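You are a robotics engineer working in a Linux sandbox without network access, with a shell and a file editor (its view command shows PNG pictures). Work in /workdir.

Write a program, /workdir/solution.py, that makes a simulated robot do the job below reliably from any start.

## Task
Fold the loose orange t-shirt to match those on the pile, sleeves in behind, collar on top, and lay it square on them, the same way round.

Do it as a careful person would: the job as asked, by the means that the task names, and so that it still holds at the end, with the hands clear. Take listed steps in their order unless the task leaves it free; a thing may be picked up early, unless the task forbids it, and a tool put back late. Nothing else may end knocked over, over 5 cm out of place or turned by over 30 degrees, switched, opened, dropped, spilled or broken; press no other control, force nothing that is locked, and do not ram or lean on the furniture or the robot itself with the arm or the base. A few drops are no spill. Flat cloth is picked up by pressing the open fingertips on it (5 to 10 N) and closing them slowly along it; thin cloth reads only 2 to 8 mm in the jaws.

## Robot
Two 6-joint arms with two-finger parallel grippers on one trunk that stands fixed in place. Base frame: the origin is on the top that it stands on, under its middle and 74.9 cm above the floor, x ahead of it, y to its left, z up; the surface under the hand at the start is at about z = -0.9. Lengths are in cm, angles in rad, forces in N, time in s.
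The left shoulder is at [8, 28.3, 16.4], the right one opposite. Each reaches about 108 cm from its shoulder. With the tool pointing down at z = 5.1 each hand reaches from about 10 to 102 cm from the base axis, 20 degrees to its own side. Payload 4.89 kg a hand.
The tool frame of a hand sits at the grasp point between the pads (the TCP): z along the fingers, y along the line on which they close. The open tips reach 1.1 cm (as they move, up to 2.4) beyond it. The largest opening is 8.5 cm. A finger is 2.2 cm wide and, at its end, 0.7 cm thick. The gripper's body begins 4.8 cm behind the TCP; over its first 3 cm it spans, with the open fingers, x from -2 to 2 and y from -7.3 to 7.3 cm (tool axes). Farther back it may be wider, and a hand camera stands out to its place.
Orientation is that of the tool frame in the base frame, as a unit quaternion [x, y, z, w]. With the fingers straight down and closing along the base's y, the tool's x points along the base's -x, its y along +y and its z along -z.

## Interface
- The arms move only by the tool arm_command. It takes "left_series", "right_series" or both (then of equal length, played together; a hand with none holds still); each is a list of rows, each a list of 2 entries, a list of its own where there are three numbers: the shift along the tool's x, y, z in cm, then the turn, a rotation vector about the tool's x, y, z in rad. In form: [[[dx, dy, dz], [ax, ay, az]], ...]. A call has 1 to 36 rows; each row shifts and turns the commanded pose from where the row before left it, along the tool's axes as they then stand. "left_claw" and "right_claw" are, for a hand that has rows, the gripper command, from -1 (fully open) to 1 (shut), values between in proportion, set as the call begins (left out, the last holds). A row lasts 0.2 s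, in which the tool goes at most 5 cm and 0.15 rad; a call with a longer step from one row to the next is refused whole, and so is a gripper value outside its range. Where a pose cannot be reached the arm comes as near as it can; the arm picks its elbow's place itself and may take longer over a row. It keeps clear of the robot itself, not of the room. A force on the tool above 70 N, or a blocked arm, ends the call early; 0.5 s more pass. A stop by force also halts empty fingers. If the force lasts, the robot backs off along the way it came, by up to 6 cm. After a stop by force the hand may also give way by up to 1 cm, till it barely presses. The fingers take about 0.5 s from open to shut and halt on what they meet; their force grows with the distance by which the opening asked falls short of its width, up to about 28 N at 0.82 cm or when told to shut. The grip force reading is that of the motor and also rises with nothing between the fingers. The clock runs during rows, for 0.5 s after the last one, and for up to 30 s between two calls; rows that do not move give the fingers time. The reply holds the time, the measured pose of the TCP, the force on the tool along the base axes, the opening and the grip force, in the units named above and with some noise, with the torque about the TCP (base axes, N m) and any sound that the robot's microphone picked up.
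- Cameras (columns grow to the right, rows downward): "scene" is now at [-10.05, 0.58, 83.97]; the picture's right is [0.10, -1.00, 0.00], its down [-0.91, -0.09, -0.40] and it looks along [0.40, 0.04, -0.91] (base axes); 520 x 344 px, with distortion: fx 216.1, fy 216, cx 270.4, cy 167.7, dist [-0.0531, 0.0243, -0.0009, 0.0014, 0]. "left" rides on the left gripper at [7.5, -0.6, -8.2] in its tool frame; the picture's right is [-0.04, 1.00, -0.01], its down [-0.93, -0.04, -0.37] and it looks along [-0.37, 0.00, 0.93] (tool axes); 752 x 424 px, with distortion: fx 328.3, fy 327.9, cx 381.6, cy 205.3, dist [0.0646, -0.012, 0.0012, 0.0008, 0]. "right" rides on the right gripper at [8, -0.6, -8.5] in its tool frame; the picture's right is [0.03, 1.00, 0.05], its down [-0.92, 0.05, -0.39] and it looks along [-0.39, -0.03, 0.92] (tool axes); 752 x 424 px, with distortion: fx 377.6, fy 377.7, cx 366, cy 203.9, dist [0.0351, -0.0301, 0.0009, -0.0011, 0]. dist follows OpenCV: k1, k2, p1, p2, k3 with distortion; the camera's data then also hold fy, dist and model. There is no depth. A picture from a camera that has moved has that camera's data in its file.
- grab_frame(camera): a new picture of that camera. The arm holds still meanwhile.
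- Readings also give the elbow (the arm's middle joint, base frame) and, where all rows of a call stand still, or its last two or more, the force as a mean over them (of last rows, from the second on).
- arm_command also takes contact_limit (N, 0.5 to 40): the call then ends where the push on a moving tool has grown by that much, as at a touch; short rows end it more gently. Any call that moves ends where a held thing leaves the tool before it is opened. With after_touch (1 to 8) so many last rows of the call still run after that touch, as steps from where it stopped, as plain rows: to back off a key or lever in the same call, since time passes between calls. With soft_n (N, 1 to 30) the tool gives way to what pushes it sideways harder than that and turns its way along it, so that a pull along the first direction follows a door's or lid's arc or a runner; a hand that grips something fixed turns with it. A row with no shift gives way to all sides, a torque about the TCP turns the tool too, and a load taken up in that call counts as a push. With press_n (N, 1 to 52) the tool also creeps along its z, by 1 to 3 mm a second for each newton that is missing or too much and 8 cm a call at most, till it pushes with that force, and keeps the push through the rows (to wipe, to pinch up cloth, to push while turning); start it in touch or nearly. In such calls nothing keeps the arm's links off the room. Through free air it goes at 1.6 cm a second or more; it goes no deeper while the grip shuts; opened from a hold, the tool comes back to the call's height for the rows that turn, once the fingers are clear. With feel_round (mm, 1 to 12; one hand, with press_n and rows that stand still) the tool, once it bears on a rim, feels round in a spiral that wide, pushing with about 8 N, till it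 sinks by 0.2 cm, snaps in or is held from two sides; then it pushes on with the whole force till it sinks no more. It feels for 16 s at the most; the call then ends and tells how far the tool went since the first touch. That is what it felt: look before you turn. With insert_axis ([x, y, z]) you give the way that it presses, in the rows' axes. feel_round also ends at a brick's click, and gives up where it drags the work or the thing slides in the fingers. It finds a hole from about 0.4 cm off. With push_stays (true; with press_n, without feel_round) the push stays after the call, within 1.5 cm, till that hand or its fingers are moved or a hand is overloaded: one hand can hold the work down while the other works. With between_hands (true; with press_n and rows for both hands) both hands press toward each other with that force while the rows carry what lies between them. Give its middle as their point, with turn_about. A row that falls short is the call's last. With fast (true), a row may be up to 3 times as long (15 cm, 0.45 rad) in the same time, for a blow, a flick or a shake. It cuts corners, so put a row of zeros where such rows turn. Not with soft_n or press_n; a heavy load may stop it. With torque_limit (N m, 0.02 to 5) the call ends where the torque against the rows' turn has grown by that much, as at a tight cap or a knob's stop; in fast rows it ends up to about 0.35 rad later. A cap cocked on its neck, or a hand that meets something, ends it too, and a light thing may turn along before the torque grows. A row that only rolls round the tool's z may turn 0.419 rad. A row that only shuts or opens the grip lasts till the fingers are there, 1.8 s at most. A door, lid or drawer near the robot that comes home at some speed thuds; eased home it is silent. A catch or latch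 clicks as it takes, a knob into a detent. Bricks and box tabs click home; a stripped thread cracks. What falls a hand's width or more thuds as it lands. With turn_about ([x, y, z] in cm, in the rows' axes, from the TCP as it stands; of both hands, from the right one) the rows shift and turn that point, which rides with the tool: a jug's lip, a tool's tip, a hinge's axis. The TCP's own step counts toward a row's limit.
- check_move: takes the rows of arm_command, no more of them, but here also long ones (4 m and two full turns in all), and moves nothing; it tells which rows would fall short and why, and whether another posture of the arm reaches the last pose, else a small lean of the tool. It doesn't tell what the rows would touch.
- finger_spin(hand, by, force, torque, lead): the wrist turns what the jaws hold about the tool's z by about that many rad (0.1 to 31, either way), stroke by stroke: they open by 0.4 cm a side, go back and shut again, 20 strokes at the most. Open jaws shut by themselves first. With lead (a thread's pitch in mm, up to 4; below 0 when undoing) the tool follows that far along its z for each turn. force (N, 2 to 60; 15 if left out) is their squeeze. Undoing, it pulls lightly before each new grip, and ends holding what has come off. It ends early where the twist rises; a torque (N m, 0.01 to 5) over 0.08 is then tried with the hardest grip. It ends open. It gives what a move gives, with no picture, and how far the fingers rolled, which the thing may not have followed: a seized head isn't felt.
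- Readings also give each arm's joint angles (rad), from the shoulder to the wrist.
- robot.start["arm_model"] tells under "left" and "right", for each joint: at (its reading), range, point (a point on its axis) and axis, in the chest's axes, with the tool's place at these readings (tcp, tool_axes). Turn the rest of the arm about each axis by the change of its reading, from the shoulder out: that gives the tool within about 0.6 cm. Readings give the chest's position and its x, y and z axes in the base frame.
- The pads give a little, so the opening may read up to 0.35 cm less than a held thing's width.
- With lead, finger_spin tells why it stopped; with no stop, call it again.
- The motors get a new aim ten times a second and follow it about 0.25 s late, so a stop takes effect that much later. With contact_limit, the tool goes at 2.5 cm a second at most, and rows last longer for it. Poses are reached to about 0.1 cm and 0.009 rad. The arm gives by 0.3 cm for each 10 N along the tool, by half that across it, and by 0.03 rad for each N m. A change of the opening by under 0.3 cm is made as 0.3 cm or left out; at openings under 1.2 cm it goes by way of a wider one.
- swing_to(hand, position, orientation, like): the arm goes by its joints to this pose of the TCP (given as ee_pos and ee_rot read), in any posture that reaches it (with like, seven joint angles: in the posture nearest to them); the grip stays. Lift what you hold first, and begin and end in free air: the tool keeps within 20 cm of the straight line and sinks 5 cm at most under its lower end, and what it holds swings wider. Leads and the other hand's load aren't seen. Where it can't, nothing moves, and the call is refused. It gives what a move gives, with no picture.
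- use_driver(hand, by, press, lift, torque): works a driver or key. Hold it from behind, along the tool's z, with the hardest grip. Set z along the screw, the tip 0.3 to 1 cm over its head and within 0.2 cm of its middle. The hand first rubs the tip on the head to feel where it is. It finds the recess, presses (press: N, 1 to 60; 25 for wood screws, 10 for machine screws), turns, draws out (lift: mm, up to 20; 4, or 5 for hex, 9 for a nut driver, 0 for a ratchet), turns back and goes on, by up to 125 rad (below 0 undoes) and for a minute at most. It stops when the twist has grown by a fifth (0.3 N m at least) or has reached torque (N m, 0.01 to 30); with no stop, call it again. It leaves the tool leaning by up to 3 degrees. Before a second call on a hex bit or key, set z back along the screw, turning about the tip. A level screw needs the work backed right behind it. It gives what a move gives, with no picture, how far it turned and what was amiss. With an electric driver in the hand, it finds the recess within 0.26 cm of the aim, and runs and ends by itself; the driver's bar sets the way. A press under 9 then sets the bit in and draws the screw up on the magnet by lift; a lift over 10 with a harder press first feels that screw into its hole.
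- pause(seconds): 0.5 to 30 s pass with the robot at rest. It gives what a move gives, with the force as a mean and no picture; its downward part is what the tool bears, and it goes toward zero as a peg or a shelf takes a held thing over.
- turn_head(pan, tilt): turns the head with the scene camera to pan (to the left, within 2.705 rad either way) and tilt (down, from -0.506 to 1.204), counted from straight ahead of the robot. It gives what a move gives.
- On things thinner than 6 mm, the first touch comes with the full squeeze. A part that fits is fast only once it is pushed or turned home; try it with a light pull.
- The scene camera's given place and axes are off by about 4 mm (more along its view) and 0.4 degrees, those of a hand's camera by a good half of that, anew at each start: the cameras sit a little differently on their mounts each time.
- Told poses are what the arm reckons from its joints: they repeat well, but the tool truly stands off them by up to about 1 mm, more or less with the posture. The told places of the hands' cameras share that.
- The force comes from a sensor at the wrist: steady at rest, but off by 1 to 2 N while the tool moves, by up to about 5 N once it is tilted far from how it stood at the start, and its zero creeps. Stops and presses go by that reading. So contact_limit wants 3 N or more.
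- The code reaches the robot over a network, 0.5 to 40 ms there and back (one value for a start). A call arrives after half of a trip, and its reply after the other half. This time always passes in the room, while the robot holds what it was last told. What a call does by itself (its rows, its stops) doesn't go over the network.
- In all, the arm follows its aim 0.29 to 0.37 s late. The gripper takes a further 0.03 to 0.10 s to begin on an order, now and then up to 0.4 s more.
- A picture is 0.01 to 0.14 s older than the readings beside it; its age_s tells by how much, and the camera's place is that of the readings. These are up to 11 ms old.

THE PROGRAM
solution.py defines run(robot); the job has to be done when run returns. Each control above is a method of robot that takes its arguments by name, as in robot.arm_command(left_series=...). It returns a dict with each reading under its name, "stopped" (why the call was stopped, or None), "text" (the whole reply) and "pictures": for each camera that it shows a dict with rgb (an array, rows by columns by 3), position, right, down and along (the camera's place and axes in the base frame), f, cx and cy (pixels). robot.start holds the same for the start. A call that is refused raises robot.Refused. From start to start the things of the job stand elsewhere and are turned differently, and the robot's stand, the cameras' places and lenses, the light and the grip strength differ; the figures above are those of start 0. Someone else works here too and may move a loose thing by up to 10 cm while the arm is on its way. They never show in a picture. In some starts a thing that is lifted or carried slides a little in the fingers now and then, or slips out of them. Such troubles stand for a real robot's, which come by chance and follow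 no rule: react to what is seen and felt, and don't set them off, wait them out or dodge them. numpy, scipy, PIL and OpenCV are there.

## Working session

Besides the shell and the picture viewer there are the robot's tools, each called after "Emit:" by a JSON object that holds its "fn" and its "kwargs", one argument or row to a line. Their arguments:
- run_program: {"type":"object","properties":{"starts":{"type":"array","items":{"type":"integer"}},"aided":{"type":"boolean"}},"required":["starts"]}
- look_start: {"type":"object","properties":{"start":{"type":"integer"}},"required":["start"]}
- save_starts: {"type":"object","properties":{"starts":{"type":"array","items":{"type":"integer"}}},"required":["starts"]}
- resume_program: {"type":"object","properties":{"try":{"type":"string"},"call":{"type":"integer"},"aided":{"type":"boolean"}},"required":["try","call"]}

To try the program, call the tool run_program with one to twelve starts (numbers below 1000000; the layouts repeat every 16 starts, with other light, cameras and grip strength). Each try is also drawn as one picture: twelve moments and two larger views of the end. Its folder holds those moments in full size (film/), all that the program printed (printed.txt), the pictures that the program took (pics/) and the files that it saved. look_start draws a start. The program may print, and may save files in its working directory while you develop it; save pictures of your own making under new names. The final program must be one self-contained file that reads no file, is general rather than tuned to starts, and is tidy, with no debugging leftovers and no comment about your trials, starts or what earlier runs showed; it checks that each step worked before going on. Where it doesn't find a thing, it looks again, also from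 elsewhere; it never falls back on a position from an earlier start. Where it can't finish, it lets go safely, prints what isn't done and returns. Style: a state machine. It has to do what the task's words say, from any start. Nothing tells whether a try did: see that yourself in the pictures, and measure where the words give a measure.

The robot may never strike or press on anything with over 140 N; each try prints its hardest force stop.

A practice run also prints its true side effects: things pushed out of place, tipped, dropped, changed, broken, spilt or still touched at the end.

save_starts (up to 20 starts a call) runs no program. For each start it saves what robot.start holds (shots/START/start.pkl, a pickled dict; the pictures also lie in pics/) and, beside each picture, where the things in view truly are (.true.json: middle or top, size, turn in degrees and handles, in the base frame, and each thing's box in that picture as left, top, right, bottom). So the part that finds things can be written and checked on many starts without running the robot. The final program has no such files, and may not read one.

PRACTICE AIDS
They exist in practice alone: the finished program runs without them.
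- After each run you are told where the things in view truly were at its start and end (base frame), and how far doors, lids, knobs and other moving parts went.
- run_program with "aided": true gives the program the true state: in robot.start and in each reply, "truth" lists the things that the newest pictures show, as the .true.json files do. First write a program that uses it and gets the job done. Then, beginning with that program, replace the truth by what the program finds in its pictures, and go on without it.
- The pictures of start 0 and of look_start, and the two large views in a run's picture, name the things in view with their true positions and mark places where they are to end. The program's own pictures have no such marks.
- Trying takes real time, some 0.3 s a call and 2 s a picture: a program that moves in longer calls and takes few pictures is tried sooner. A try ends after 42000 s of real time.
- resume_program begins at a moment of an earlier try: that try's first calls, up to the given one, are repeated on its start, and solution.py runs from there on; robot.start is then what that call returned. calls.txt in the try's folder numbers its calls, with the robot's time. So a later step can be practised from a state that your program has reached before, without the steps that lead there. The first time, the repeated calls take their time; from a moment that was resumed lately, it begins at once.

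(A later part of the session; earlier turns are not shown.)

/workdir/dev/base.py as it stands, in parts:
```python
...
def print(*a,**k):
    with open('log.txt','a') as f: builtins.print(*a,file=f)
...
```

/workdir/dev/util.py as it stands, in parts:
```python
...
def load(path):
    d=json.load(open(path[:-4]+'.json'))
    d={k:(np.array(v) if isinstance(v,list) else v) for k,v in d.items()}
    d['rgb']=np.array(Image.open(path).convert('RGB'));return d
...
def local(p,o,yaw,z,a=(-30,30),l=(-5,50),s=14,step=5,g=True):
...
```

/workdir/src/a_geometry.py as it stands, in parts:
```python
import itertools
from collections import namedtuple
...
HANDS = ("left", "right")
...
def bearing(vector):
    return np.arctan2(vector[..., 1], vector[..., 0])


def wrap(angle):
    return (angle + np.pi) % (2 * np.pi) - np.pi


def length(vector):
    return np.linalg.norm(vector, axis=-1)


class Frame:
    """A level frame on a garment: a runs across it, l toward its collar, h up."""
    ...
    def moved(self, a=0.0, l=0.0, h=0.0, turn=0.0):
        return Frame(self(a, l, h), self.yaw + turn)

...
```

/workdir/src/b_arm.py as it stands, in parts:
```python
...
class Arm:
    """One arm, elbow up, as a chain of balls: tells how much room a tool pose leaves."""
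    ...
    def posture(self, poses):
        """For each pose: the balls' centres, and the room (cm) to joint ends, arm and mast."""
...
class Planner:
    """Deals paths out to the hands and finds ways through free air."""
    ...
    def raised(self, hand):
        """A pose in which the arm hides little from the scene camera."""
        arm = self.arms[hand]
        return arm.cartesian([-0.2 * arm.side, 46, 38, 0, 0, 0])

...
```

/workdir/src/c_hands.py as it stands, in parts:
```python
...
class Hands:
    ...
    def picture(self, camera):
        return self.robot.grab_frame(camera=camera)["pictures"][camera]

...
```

View /tmp/m.png

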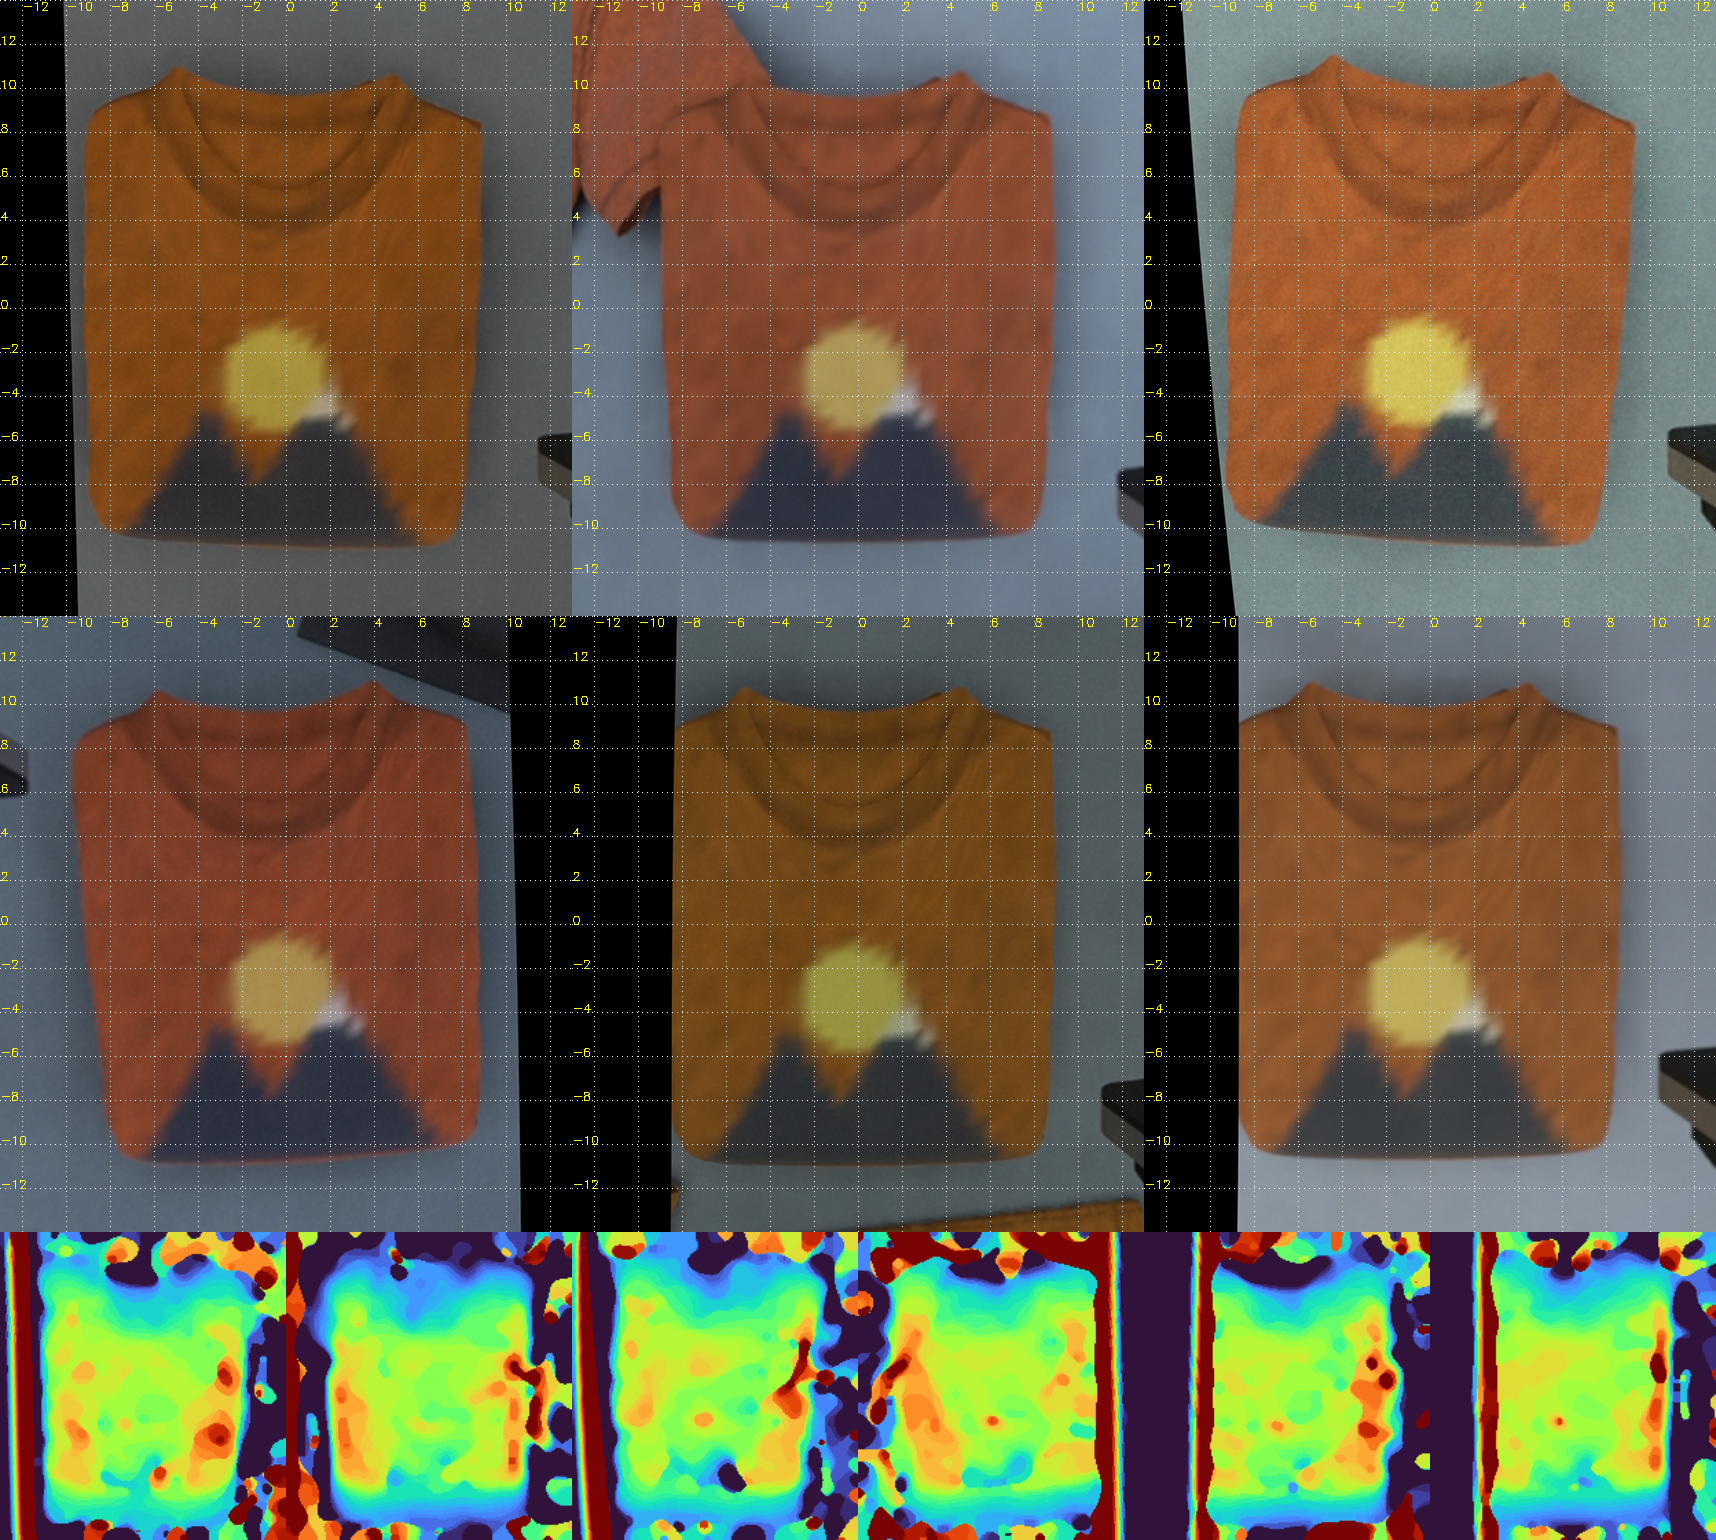

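```bash
cd /workdir && ls runs/012_start21 runs/012_start21/pics | tr '\n' ' '; cat > /tmp/v.py <<'E'
import sys,glob;sys.path.insert(0,'dev')
from util import *
y=np.radians(60);o=np.array([47,3])-22*np.array([np.cos(y),np.sin(y)])
rows=[]
for s in (21,37,53):
    d=f'runs/012_start{s}/';z=json.load(open(f'shots/5/pics/000_scene.true.json'))
    sc=sorted(glob.glob(d+'pics/*scene.png'))
    rows.append(np.hstack([local(load(f),o,y,.3,a,(-5,50),s=10) for f,a in ((sc[1],(-32,16)),(d+'v_strip0.png',(-16,16)),(d+'v_half0.png',(-16,16)),(sc[3],(-16,16)))]))
cv2.imwrite('/tmp/m.png',np.vstack(rows)[...,::-1])
E
python /tmp/v.py
```

```text
runs/012_start21: K.pkl calls.txt film film.png log.txt pics printed.txt solution.py v_half0.json v_half0.png v_half1.json v_half1.png v_hang3.json v_hang3.png v_laid.json v_laid.png v_pat0.json v_pat0.png v_pat1.json v_pat1.png v_patside.json v_patside.png v_strip0.json v_strip0.png v_strip1.json v_strip1.png v_top0.json v_top0.png v_top1.json v_top1.png v_topside.json v_topside.png  runs/012_start21/pics: 000_left.json 000_left.png 000_right.json 000_right.png 000_scene.json 000_scene.png 015_scene.json 015_scene.png 031_left.json 031_left.png 033_left.json 033_left.png 034_scene.json 034_scene.png 051_right.json 051_right.png 054_right.json 054_right.png 055_scene.json 055_scene.png 056_right.json 056_right.png 075_left.json 075_left.png 078_left.json 078_left.png 083_right.json 083_right.png 085_right.json 085_right.png 086_left.json 086_left.png 087_scene.json 087_scene.png 107_right.json 107_right.png 110_right.json 110_right.png 111_left.json 111_left.png 112_scene.json 112_scene.png 
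```

View /tmp/m.png

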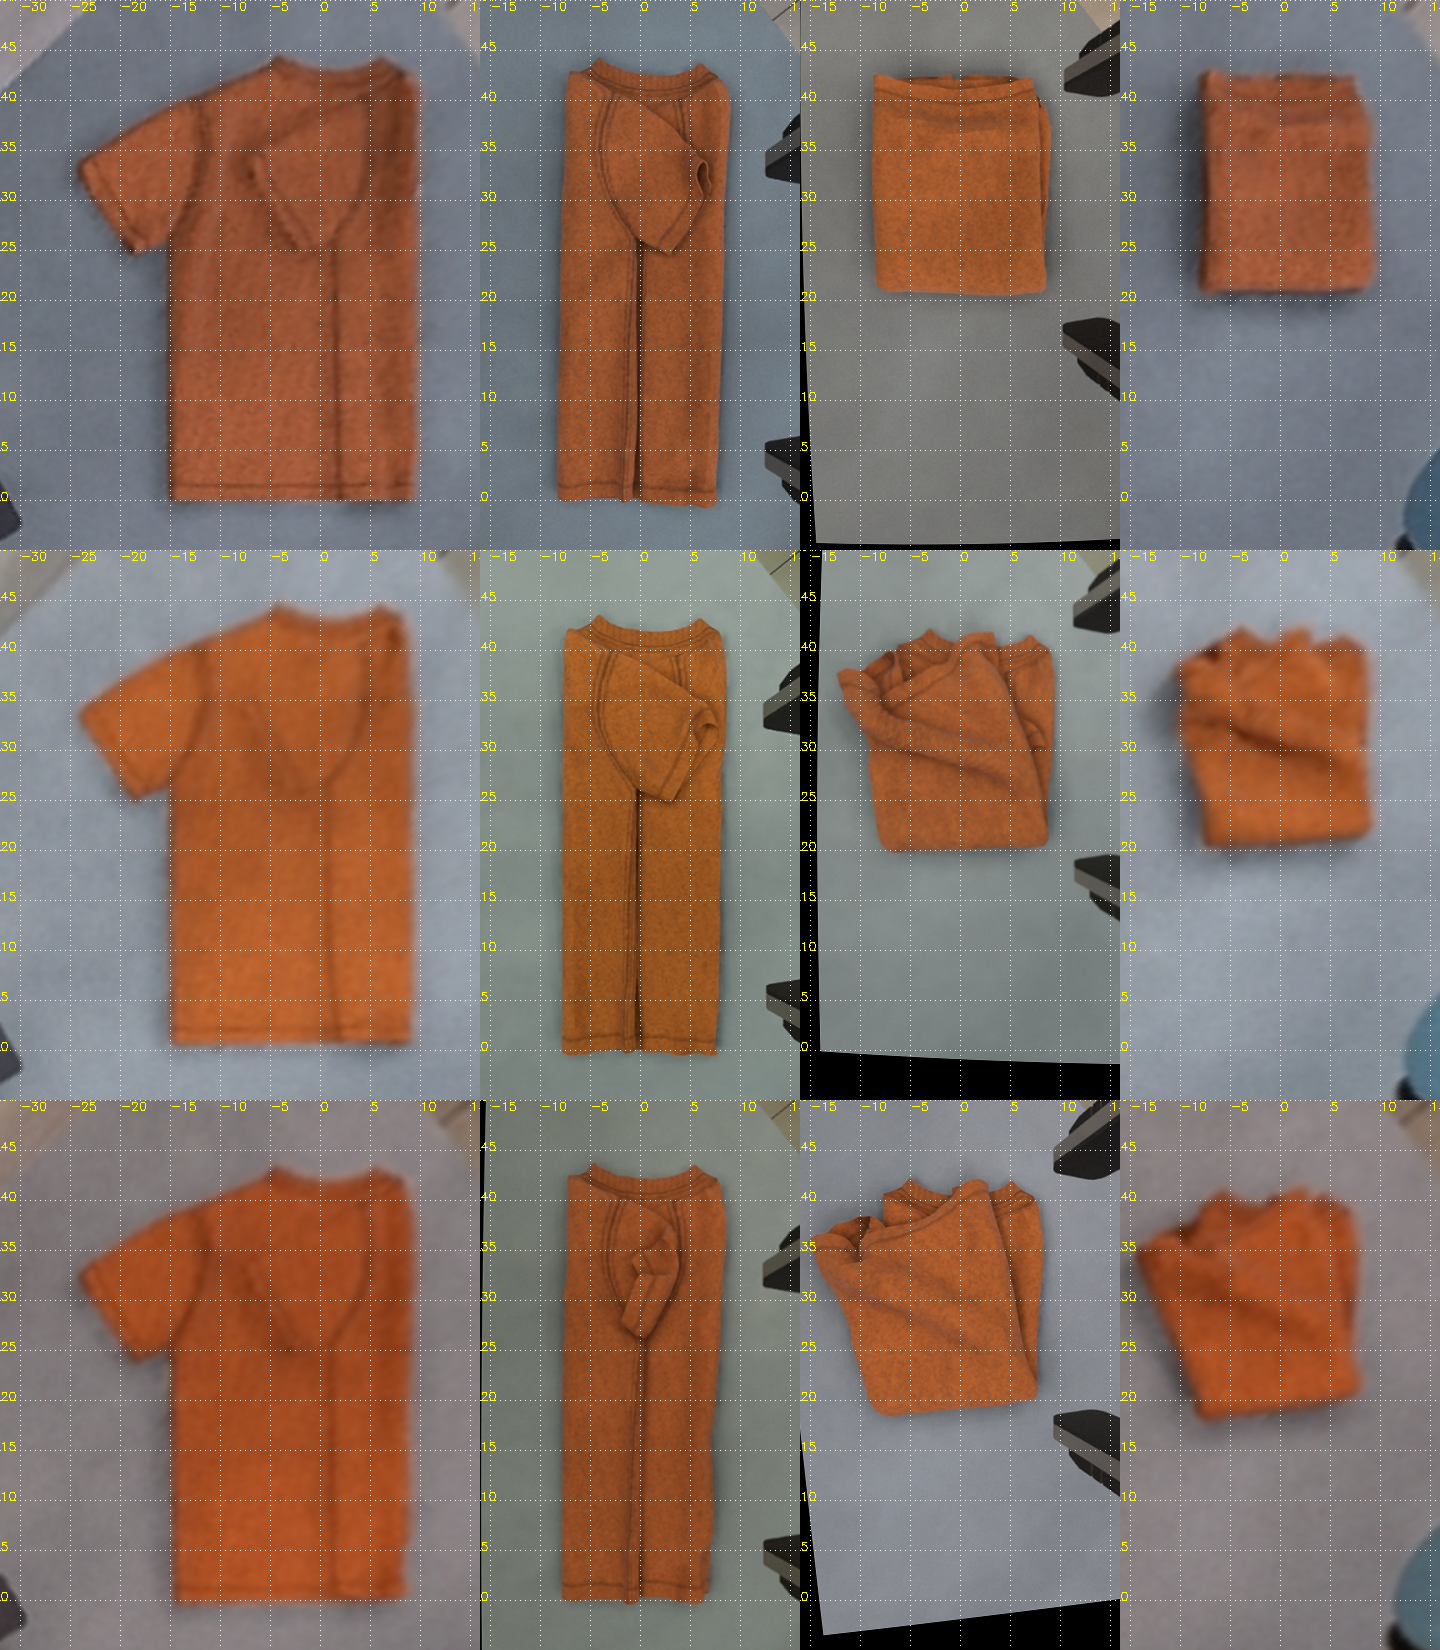

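```bash
cd /workdir && cat > src/d_vision.py <<'E'


# ---------------------------------------------------------------- the shirt's pattern

# Places on the shirt as (across from its middle, along from its hem).
HALF_WIDTH, CREASE = 8.85, 22.3
COLLAR = [(6.6, 43.8), (5.3, 44.9), (2.7, 43.8), (0, 43.5)]
OPEN_SIDE = [(16.65, 0), (16.65, 26.2), (20.3, 24.8), (26, 33.8), (14.5, 40.8), *COLLAR]
SHUT_SIDE = [(HALF_WIDTH, 0), (HALF_WIDTH, 42.8), *COLLAR]
PACKET_SIDE = [(HALF_WIDTH, CREASE), (HALF_WIDTH, 42.8), *COLLAR]
PILE_SIDE = [(7.6, 23.4), (8.3, 24.5), (HALF_WIDTH, 34), (HALF_WIDTH, 42.8), *COLLAR]
PRINT = np.array([(7.1, 22.1), (2.5, 30.3), (1.7, 32), (0, 32.8), (-1.8, 32), (-2.5, 30.3), (-1.7, 28.5),
                  (0.6, 27.9), (-0.7, 25.7), (-2.9, 28.9), (-7.1, 22.1)])


def filled(size, corners):
    image = np.zeros(size, np.uint8)
    return cv2.fillPoly(image, [np.round(corners * 16).astype(np.int32)], 1, shift=4) > 0


class Shape:
    """How the shirt looks from above at one stage of the job."""

    def __init__(self, left, right, thickness, face_up=False):
        self.outline = np.vstack([right, np.multiply(left, (-1, 1))[::-1]])
        self.low, self.high = self.outline.min(0), self.outline.max(0)
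        self.middle = (self.low + self.high) / 2
        self.thickness, self.face_up = thickness, face_up
        self.open_sides = [side for side, half in ((-1, left), (1, right)) if half is OPEN_SIDE]
        cloth, logo = (filled((700, 700), (corners + (35, 5)) * 10) for corners in (self.outline, PRINT))
        contours, _ = cv2.findContours(np.uint8(cloth & ~(logo & face_up)), cv2.RETR_LIST, cv2.CHAIN_APPROX_NONE)
        self.edge = np.vstack(contours)[::5, 0] / 10 - (35, 5)

    def stencil(self, turn, cell):
        """Weights round the middle: for orange on the cloth, against it on the print and round a pile."""
        radius = int(38 / cell)
        rotation = Rotation.from_euler("z", turn).as_matrix()[:2, :2]
        cloth, logo = (filled((2 * radius + 1,) * 2, (corners - self.middle) @ rotation.T / cell + radius)
                       for corners in (self.outline, PRINT))
        weights = cloth * np.where(logo & self.face_up, -3.0, 1.0)
        if self is PILE:
            weights -= 0.6 * (abs(ndimage.distance_transform_edt(~cloth) * cell - 5.5) < 1.5)
        return weights * cell ** 2


FACE_UP = Shape(OPEN_SIDE, OPEN_SIDE, 0.6, face_up=True)
FACE_DOWN = Shape(OPEN_SIDE, OPEN_SIDE, 0.6)
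HALF = {-1: Shape(SHUT_SIDE, OPEN_SIDE, 0.8), 1: Shape(OPEN_SIDE, SHUT_SIDE, 0.8)}
STRIP = Shape(SHUT_SIDE, SHUT_SIDE, 1.0)
PACKET = Shape(PACKET_SIDE, PACKET_SIDE, 2.0)
PILE = Shape(PILE_SIDE, PILE_SIDE, 5.4, face_up=True)


# ---------------------------------------------------------------- reading pictures

Sighting = namedtuple("Sighting", "shape frame agreement")


def project(picture, points):
    """Columns and rows of points in a picture; far outside it for points that it can't show."""
    rays = points - picture["position"]
    depth = np.maximum(rays @ picture["along"], 1e-3)
    x, y = rays @ picture["right"] / depth, rays @ picture["down"] / depth
    k1, k2, p1, p2, k3 = picture.get("dist", np.zeros(5))
    r2 = x * x + y * y
    radial = 1 + r2 * (k1 + r2 * (k2 + r2 * k3))
    column = picture["cx"] + picture["f"] * (x * radial + 2 * p1 * x * y + p2 * (r2 + 2 * x * x))
    row = picture["cy"] + picture.get("fy", picture["f"]) * (y * radial + 2 * p2 * x * y + p1 * (r2 + 2 * y * y))
    return [np.where(r2 < 2.6, pixel, -99).astype(np.float32) for pixel in (column, row)]


def largest(mask):
    labels, _ = ndimage.label(mask)
    return mask & (labels == np.bincount(labels[mask], minlength=1).argmax())


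class View:
    """A picture laid flat on the level of a frame, as a grid of square cells."""

    def __init__(self, picture, frame, low, high, cell):
        self.picture, self.frame, self.low, self.cell = picture, frame, np.array(low), cell
        self.a, self.l = np.meshgrid(*(np.arange(start, end, cell) for start, end in zip(low, high)))
        self.points = frame(self.a, self.l)
        self.rgb = cv2.remap(np.float32(picture["rgb"]) + 1, *project(picture, self.points), cv2.INTER_LINEAR)
        red, green, blue = np.moveaxis(self.rgb, -1, 0)
        self.orange = (green < 0.74 * red) & (blue < 0.62 * red) & (red > 35)

    @classmethod
    def of(cls, picture, shape, frame, margin, cell=0.2):
        return cls(picture, frame.moved(h=shape.thickness), shape.low - margin, shape.high + margin, cell)

    @functools.cached_property
    def seen(self):
        """The cells that lie in the picture with no part of the robot before them."""
        rays = self.points - self.picture["position"]
        rays /= length(rays)[..., None]
        seen = ndimage.binary_erosion(self.rgb[..., 0] > 0, border_value=1)
        for ball in self.picture["robot"]:
            offset = ball[:3] - self.picture["position"]
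            if length(offset) > 20:
                seen &= rays @ offset < np.sqrt(offset @ offset - (ball[3] + 1) ** 2)
        return seen

    def cells(self, points):
        """The columns and rows of the grid in which these points show."""
        eye, local = self.frame.local(np.array(self.picture["position"])), self.frame.local(points)
        return ((eye + (local - eye) * eye[2] / (eye[2] - local[..., 2:]))[..., :2] - self.low) / self.cell

    def at(self, values, points):
        columns, rows = np.moveaxis(self.cells(points), -1, 0)
        return ndimage.map_coordinates(values, [rows, columns], order=1, mode="nearest")

    def outside(self, mask):
        """How far each cell lies outside a mask; negative inside it."""
        distance = ndimage.distance_transform_edt
        return np.where(mask, 0.5 - distance(mask), distance(~mask) - 0.5) * self.cell

    def covered_by(self, thing):
        """The cells that show the top or the sides of a sighted thing."""
        corners = np.vstack([thing.frame(*thing.shape.outline.T, h) for h in (0, thing.shape.thickness)])
        return filled(self.a.shape, cv2.convexHull(np.float32(self.cells(corners)))[:, 0])


def match(view, shapes, yaws, near, ignored=False):
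    """The shape and its frame that cover the most orange and the least else, with its middle in near."""
    votes = np.where(view.orange, 1.0, -1.0) * (view.seen & ~np.asarray(ignored))
    found = []
    for shape, yaw in itertools.product(shapes, yaws):
        stencil = shape.stencil(yaw - view.frame.yaw, view.cell)
        scores = cv2.filter2D(votes, -1, stencil, borderType=cv2.BORDER_CONSTANT)[near]
        frame = Frame(view.points[near][scores.argmax()], yaw).moved(*-shape.middle)
        found.append((scores.max(), shape, frame))
    return max(found, key=lambda entry: entry[0])[1:]


def fit(picture, shape, frame):
    """Slides and turns a shape's edges onto those in a picture; tells what share of them agrees."""
    view = View.of(picture, shape, frame, 8)
    distance = ndimage.gaussian_filter(view.outside(view.orange), 1)
    edge = shape.edge[view.at(view.outside(view.seen), view.frame(*shape.edge.T)) < -1]
    if len(edge) < 0.45 * len(shape.edge):
        return Sighting(shape, frame, 0.0)

    def misses(change):
        return view.at(distance, view.frame.moved(*change[:2], turn=change[2] / 30)(*edge.T))

    change = np.zeros(3)
    for scale in (1.5, 0.4):
        change = least_squares(misses, change, loss="cauchy", f_scale=scale).x
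    return Sighting(shape, frame.moved(*change[:2], turn=change[2] / 30), np.mean(abs(misses(change)) < 1.2))


def stereo_rise(pictures, shape, frame):
    """How much higher than supposed a shape lies: the level on which two pictures agree best."""
    def detail(picture, rise):
        grey = np.log(View.of(picture, shape, frame.moved(h=rise), 2).rgb + 8)
        return ndimage.gaussian_filter(grey, (1, 1, 0)) - ndimage.gaussian_filter(grey, (3, 3, 0))

    first, second = (View.of(picture, shape, frame, 2) for picture in pictures)
    cloth = filled(first.a.shape, first.cells(first.frame(*shape.outline.T)))
    used = (first.outside(cloth) < 0.5) & (first.outside(first.seen & second.seen) < -3)
    rises, likeness = np.arange(-3, 3.01, 0.1), []
    for rise in rises:
        one, other = (np.tanh(30 * detail(picture, rise)[used]) for picture in pictures)
        likeness.append((one * other).sum())
    return rises[np.argmax(ndimage.gaussian_filter1d(likeness, 1.5))]


def free_table(view, shirt, pile, bases):
    """The cells of the table top on which the shirt may be laid."""
    cloth = view.covered_by(shirt)
    colour = np.log(ndimage.gaussian_filter(view.rgb, (1, 1, 0)) + 1)
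    ring = (abs(view.outside(cloth) - 3) < 1.5) & view.seen & ~view.orange
    change = colour - np.median(colour[ring], axis=0)
    shade = change.mean(-1)
    bare = (length(change - shade[..., None]) < 0.075) & (abs(shade + 0.15) < 0.5) & view.seen
    own = view.outside(filled(view.a.shape, view.cells(shirt.frame(*shirt.shape.outline.T)))) < 2
    top = largest(ndimage.binary_opening(bare | own, iterations=3))
    hull = filled(top.shape, cv2.convexHull(np.float32(np.argwhere(top)[:, ::-1]).copy())[:, 0])
    free = hull & (view.outside(top | ~view.seen | view.covered_by(pile)) < 1)
    free &= view.outside(filled(top.shape, view.cells(pile.frame(*PILE.outline.T)))) > 1.5
    for base in bases:
        free &= abs(view.points - base)[..., :2].max(-1) > 11
    return free & (length(view.points[..., :2]) > 8)
E
sed -i 's/^import itertools/import functools\nimport itertools/' src/a_geometry.py
cat > dev/tv.py <<'E'
import sys,glob,time,os;sys.path.insert(0,'dev');sys.path.insert(0,'/tmp')
os.system('cat src/[a-d]*.py > /tmp/sol.py')
from util import load,pickle
from sol import *
out=[];R={}
for s in (0,1,3,4,6,7,10,11,12,13,14,15):
    st=pickle.load(open(f'shots/{s}/start.pkl','rb'));P=Planner(st)
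    T=pickle.load(open(f'runs/014_start{s}/T.pkl','rb'));sh=T[0];c=np.array(sh['own_corners']);o=(c[0]+c[1])/2;F=Frame(o,bearing(np.array(sh['neck'])-o))
    p=load(sorted(glob.glob(f'runs/014_start{s}/pics/*scene.png'))[1])
    p['robot']=np.vstack([np.c_[P.arms[h].posture(P.raised(h)[None])[0][0],Arm.RADII] for h in HANDS]+[Arm.MAST])
    t=time.time();yaws=np.arange(0,6.28,.1)
    v=View(p,Frame((0,0,5.4),0),(-90,-45),(90,100),.8);near=length(v.points[...,:2])<85
    _,f=match(v,[PILE],yaws,near);pile=fit(p,PILE,f.moved(h=-5.4))
    v=View(p,Frame((0,0,.8),0),(-90,-45),(90,100),.8)
    shp,f=match(v,[FACE_UP,FACE_DOWN,HALF[1],HALF[-1],STRIP,PACKET],yaws,near,v.covered_by(pile));shirt=fit(p,shp,f.moved(h=-.8))
    free=free_table(v,shirt,pile,[a.base for a in P.arms.values()])
    print(s,shp is FACE_UP,'%.1fs agree %.2f %.2f'%(time.time()-t,pile.agreement,shirt.agreement),F.local(shirt.frame(0,22)).round(1),end=' ')
    fs=sorted(f for f in glob.glob(f'runs/014_start{s}/pics/*.png') if 'scene' not in f)[2:]
    ps=[load(f) for f in fs]
    for q in ps: q['robot']=Arm.MAST;q['rgb']=q['rgb'][:262]
    t=time.time();r=stereo_rise(ps[:2],shp,shirt.frame);g=[fit(q,shp,shirt.frame.moved(h=r)) for q in ps[:2]]
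    print('| %.1fs'%(time.time()-t),*[(F.local(x.frame(0,22)).round(1),round(float(wrap(x.frame.yaw-F.yaw)),3),round(float(x.agreement),2)) for x in g[:1]],end=' ')
    if len(ps)>2:
        r=stereo_rise(ps[2:],PILE,pile.frame);x=fit(ps[2],PILE,pile.frame.moved(h=r));q=max(T[1:4],key=lambda t:t['top_z'])
        print('| pile',x.frame.local(np.array([*q['centre'][:2],q['top_z']])).round(1),round(x.agreement,2),x.frame.local(pile.frame(0,33)).round(1),round(wrap(x.frame.yaw-pile.frame.yaw),2),end='')
    print()
    im=np.uint8(np.clip(v.rgb,0,255));im[~v.seen]//=2;im=cv2.resize(im,None,fx=2,fy=2)
    cs,_=cv2.findContours(np.uint8(free),cv2.RETR_LIST,cv2.CHAIN_APPROX_NONE);cv2.drawContours(im,[c*2 for c in cs],-1,(0,255,0))
    for th in (pile,shirt):
        for c in v.cells(th.frame(*th.shape.edge.T,th.shape.thickness))[::2]: im[int(c[1]*2+1),int(c[0]*2+1)]=255
    out.append(im[::-1]);R[s]=(p,(shirt.frame.origin,shirt.frame.yaw),(pile.frame.origin,pile.frame.yaw))
pickle.dump(R,open('/tmp/R.pkl','wb'))
cv2.imwrite('/tmp/m.png',np.vstack([np.hstack(out[i:i+4]) for i in (0,4,8)])[...,::-1])
E
python dev/tv.py
```

```text
0 True 1.1s agree 0.80 1.00 [-0.1 22.1  0.8] | 1.2s (array([-0.3, 21.9, -0.4]), -0.007, 1.0) | pile [ 0.4 33.9  6.2] 1.0 [ 0.4 33.6  1.1] -0.03
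1 True 1.1s agree 0.90 1.00 [-0.3 22.1  0.3] | 1.2s (array([-0.2, 22.1,  0.3]), 0.001, 1.0) 
3 True 1.1s agree 0.89 0.93 [-0.6 21.   0.5] | 1.2s (array([ 0. , 21.8, -0.3]), 0.003, 0.95) | pile [ 0.2 33.8  6.2] 0.92 [-1.4 32.   0.8] 0.01
4 True 1.1s agree 0.81 1.00 [-0.5 21.7  0. ] | 1.2s (array([-0.2, 22.1, -0.4]), -0.003, 1.0) | pile [ 0.3 33.6  6. ] 1.0 [-0.2 31.8  0.2] -0.01
6 True 1.1s agree 1.00 1.00 [ 0.  22.4 -0.2] | 1.1s (array([-0. , 22.1, -0.3]), -0.003, 1.0) 
7 True 1.1s agree 1.00 1.00 [-0.3 21.6 -0. ] | 1.2s (array([ 0.1, 21.4, -0.3]), -0.002, 1.0) | pile [ 0.2 33.7  6.4] 1.0 [-1.1 33.   0.5] -0.05
10 True 1.1s agree 0.83 1.00 [ 0.7 22.   0.4] | 1.3s (array([-0.2, 21.6, -0.3]), 0.0, 1.0) | pile [ 0.2 33.9  6.2] 1.0 [ 0.3 33.6  0.8] -0.0
11 True 1.1s agree 1.00 1.00 [-0.5 21.6  0.6] | 1.2s (array([ 0. , 21.9, -0.1]), -0.005, 1.0) 
12 True 1.1s agree 1.00 1.00 [ 0.1 22.7  0. ] | 1.1s (array([-0.1, 21.6,  0.2]), -0.004, 1.0) 
13 True 1.1s agree 1.00 1.00 [-0.5 22.2 -0. ] | 1.1s (array([ 0.4, 21.7, -0.2]), -0.0, 1.0) 
14 True 1.1s agree 0.97 0.99 [-0.  23.2  0.6] | 1.1s (array([ 0.1, 22.4,  0.1]), 0.002, 1.0) | pile [ 0.3 33.7  6. ] 1.0 [-1.7 34.7  0.7] -0.06
15 True 1.1s agree 1.00 1.00 [ 0.5 22.5  0. ] | 1.1s (array([-0.2, 21.7, -0.6]), 0.003, 1.0) 
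```

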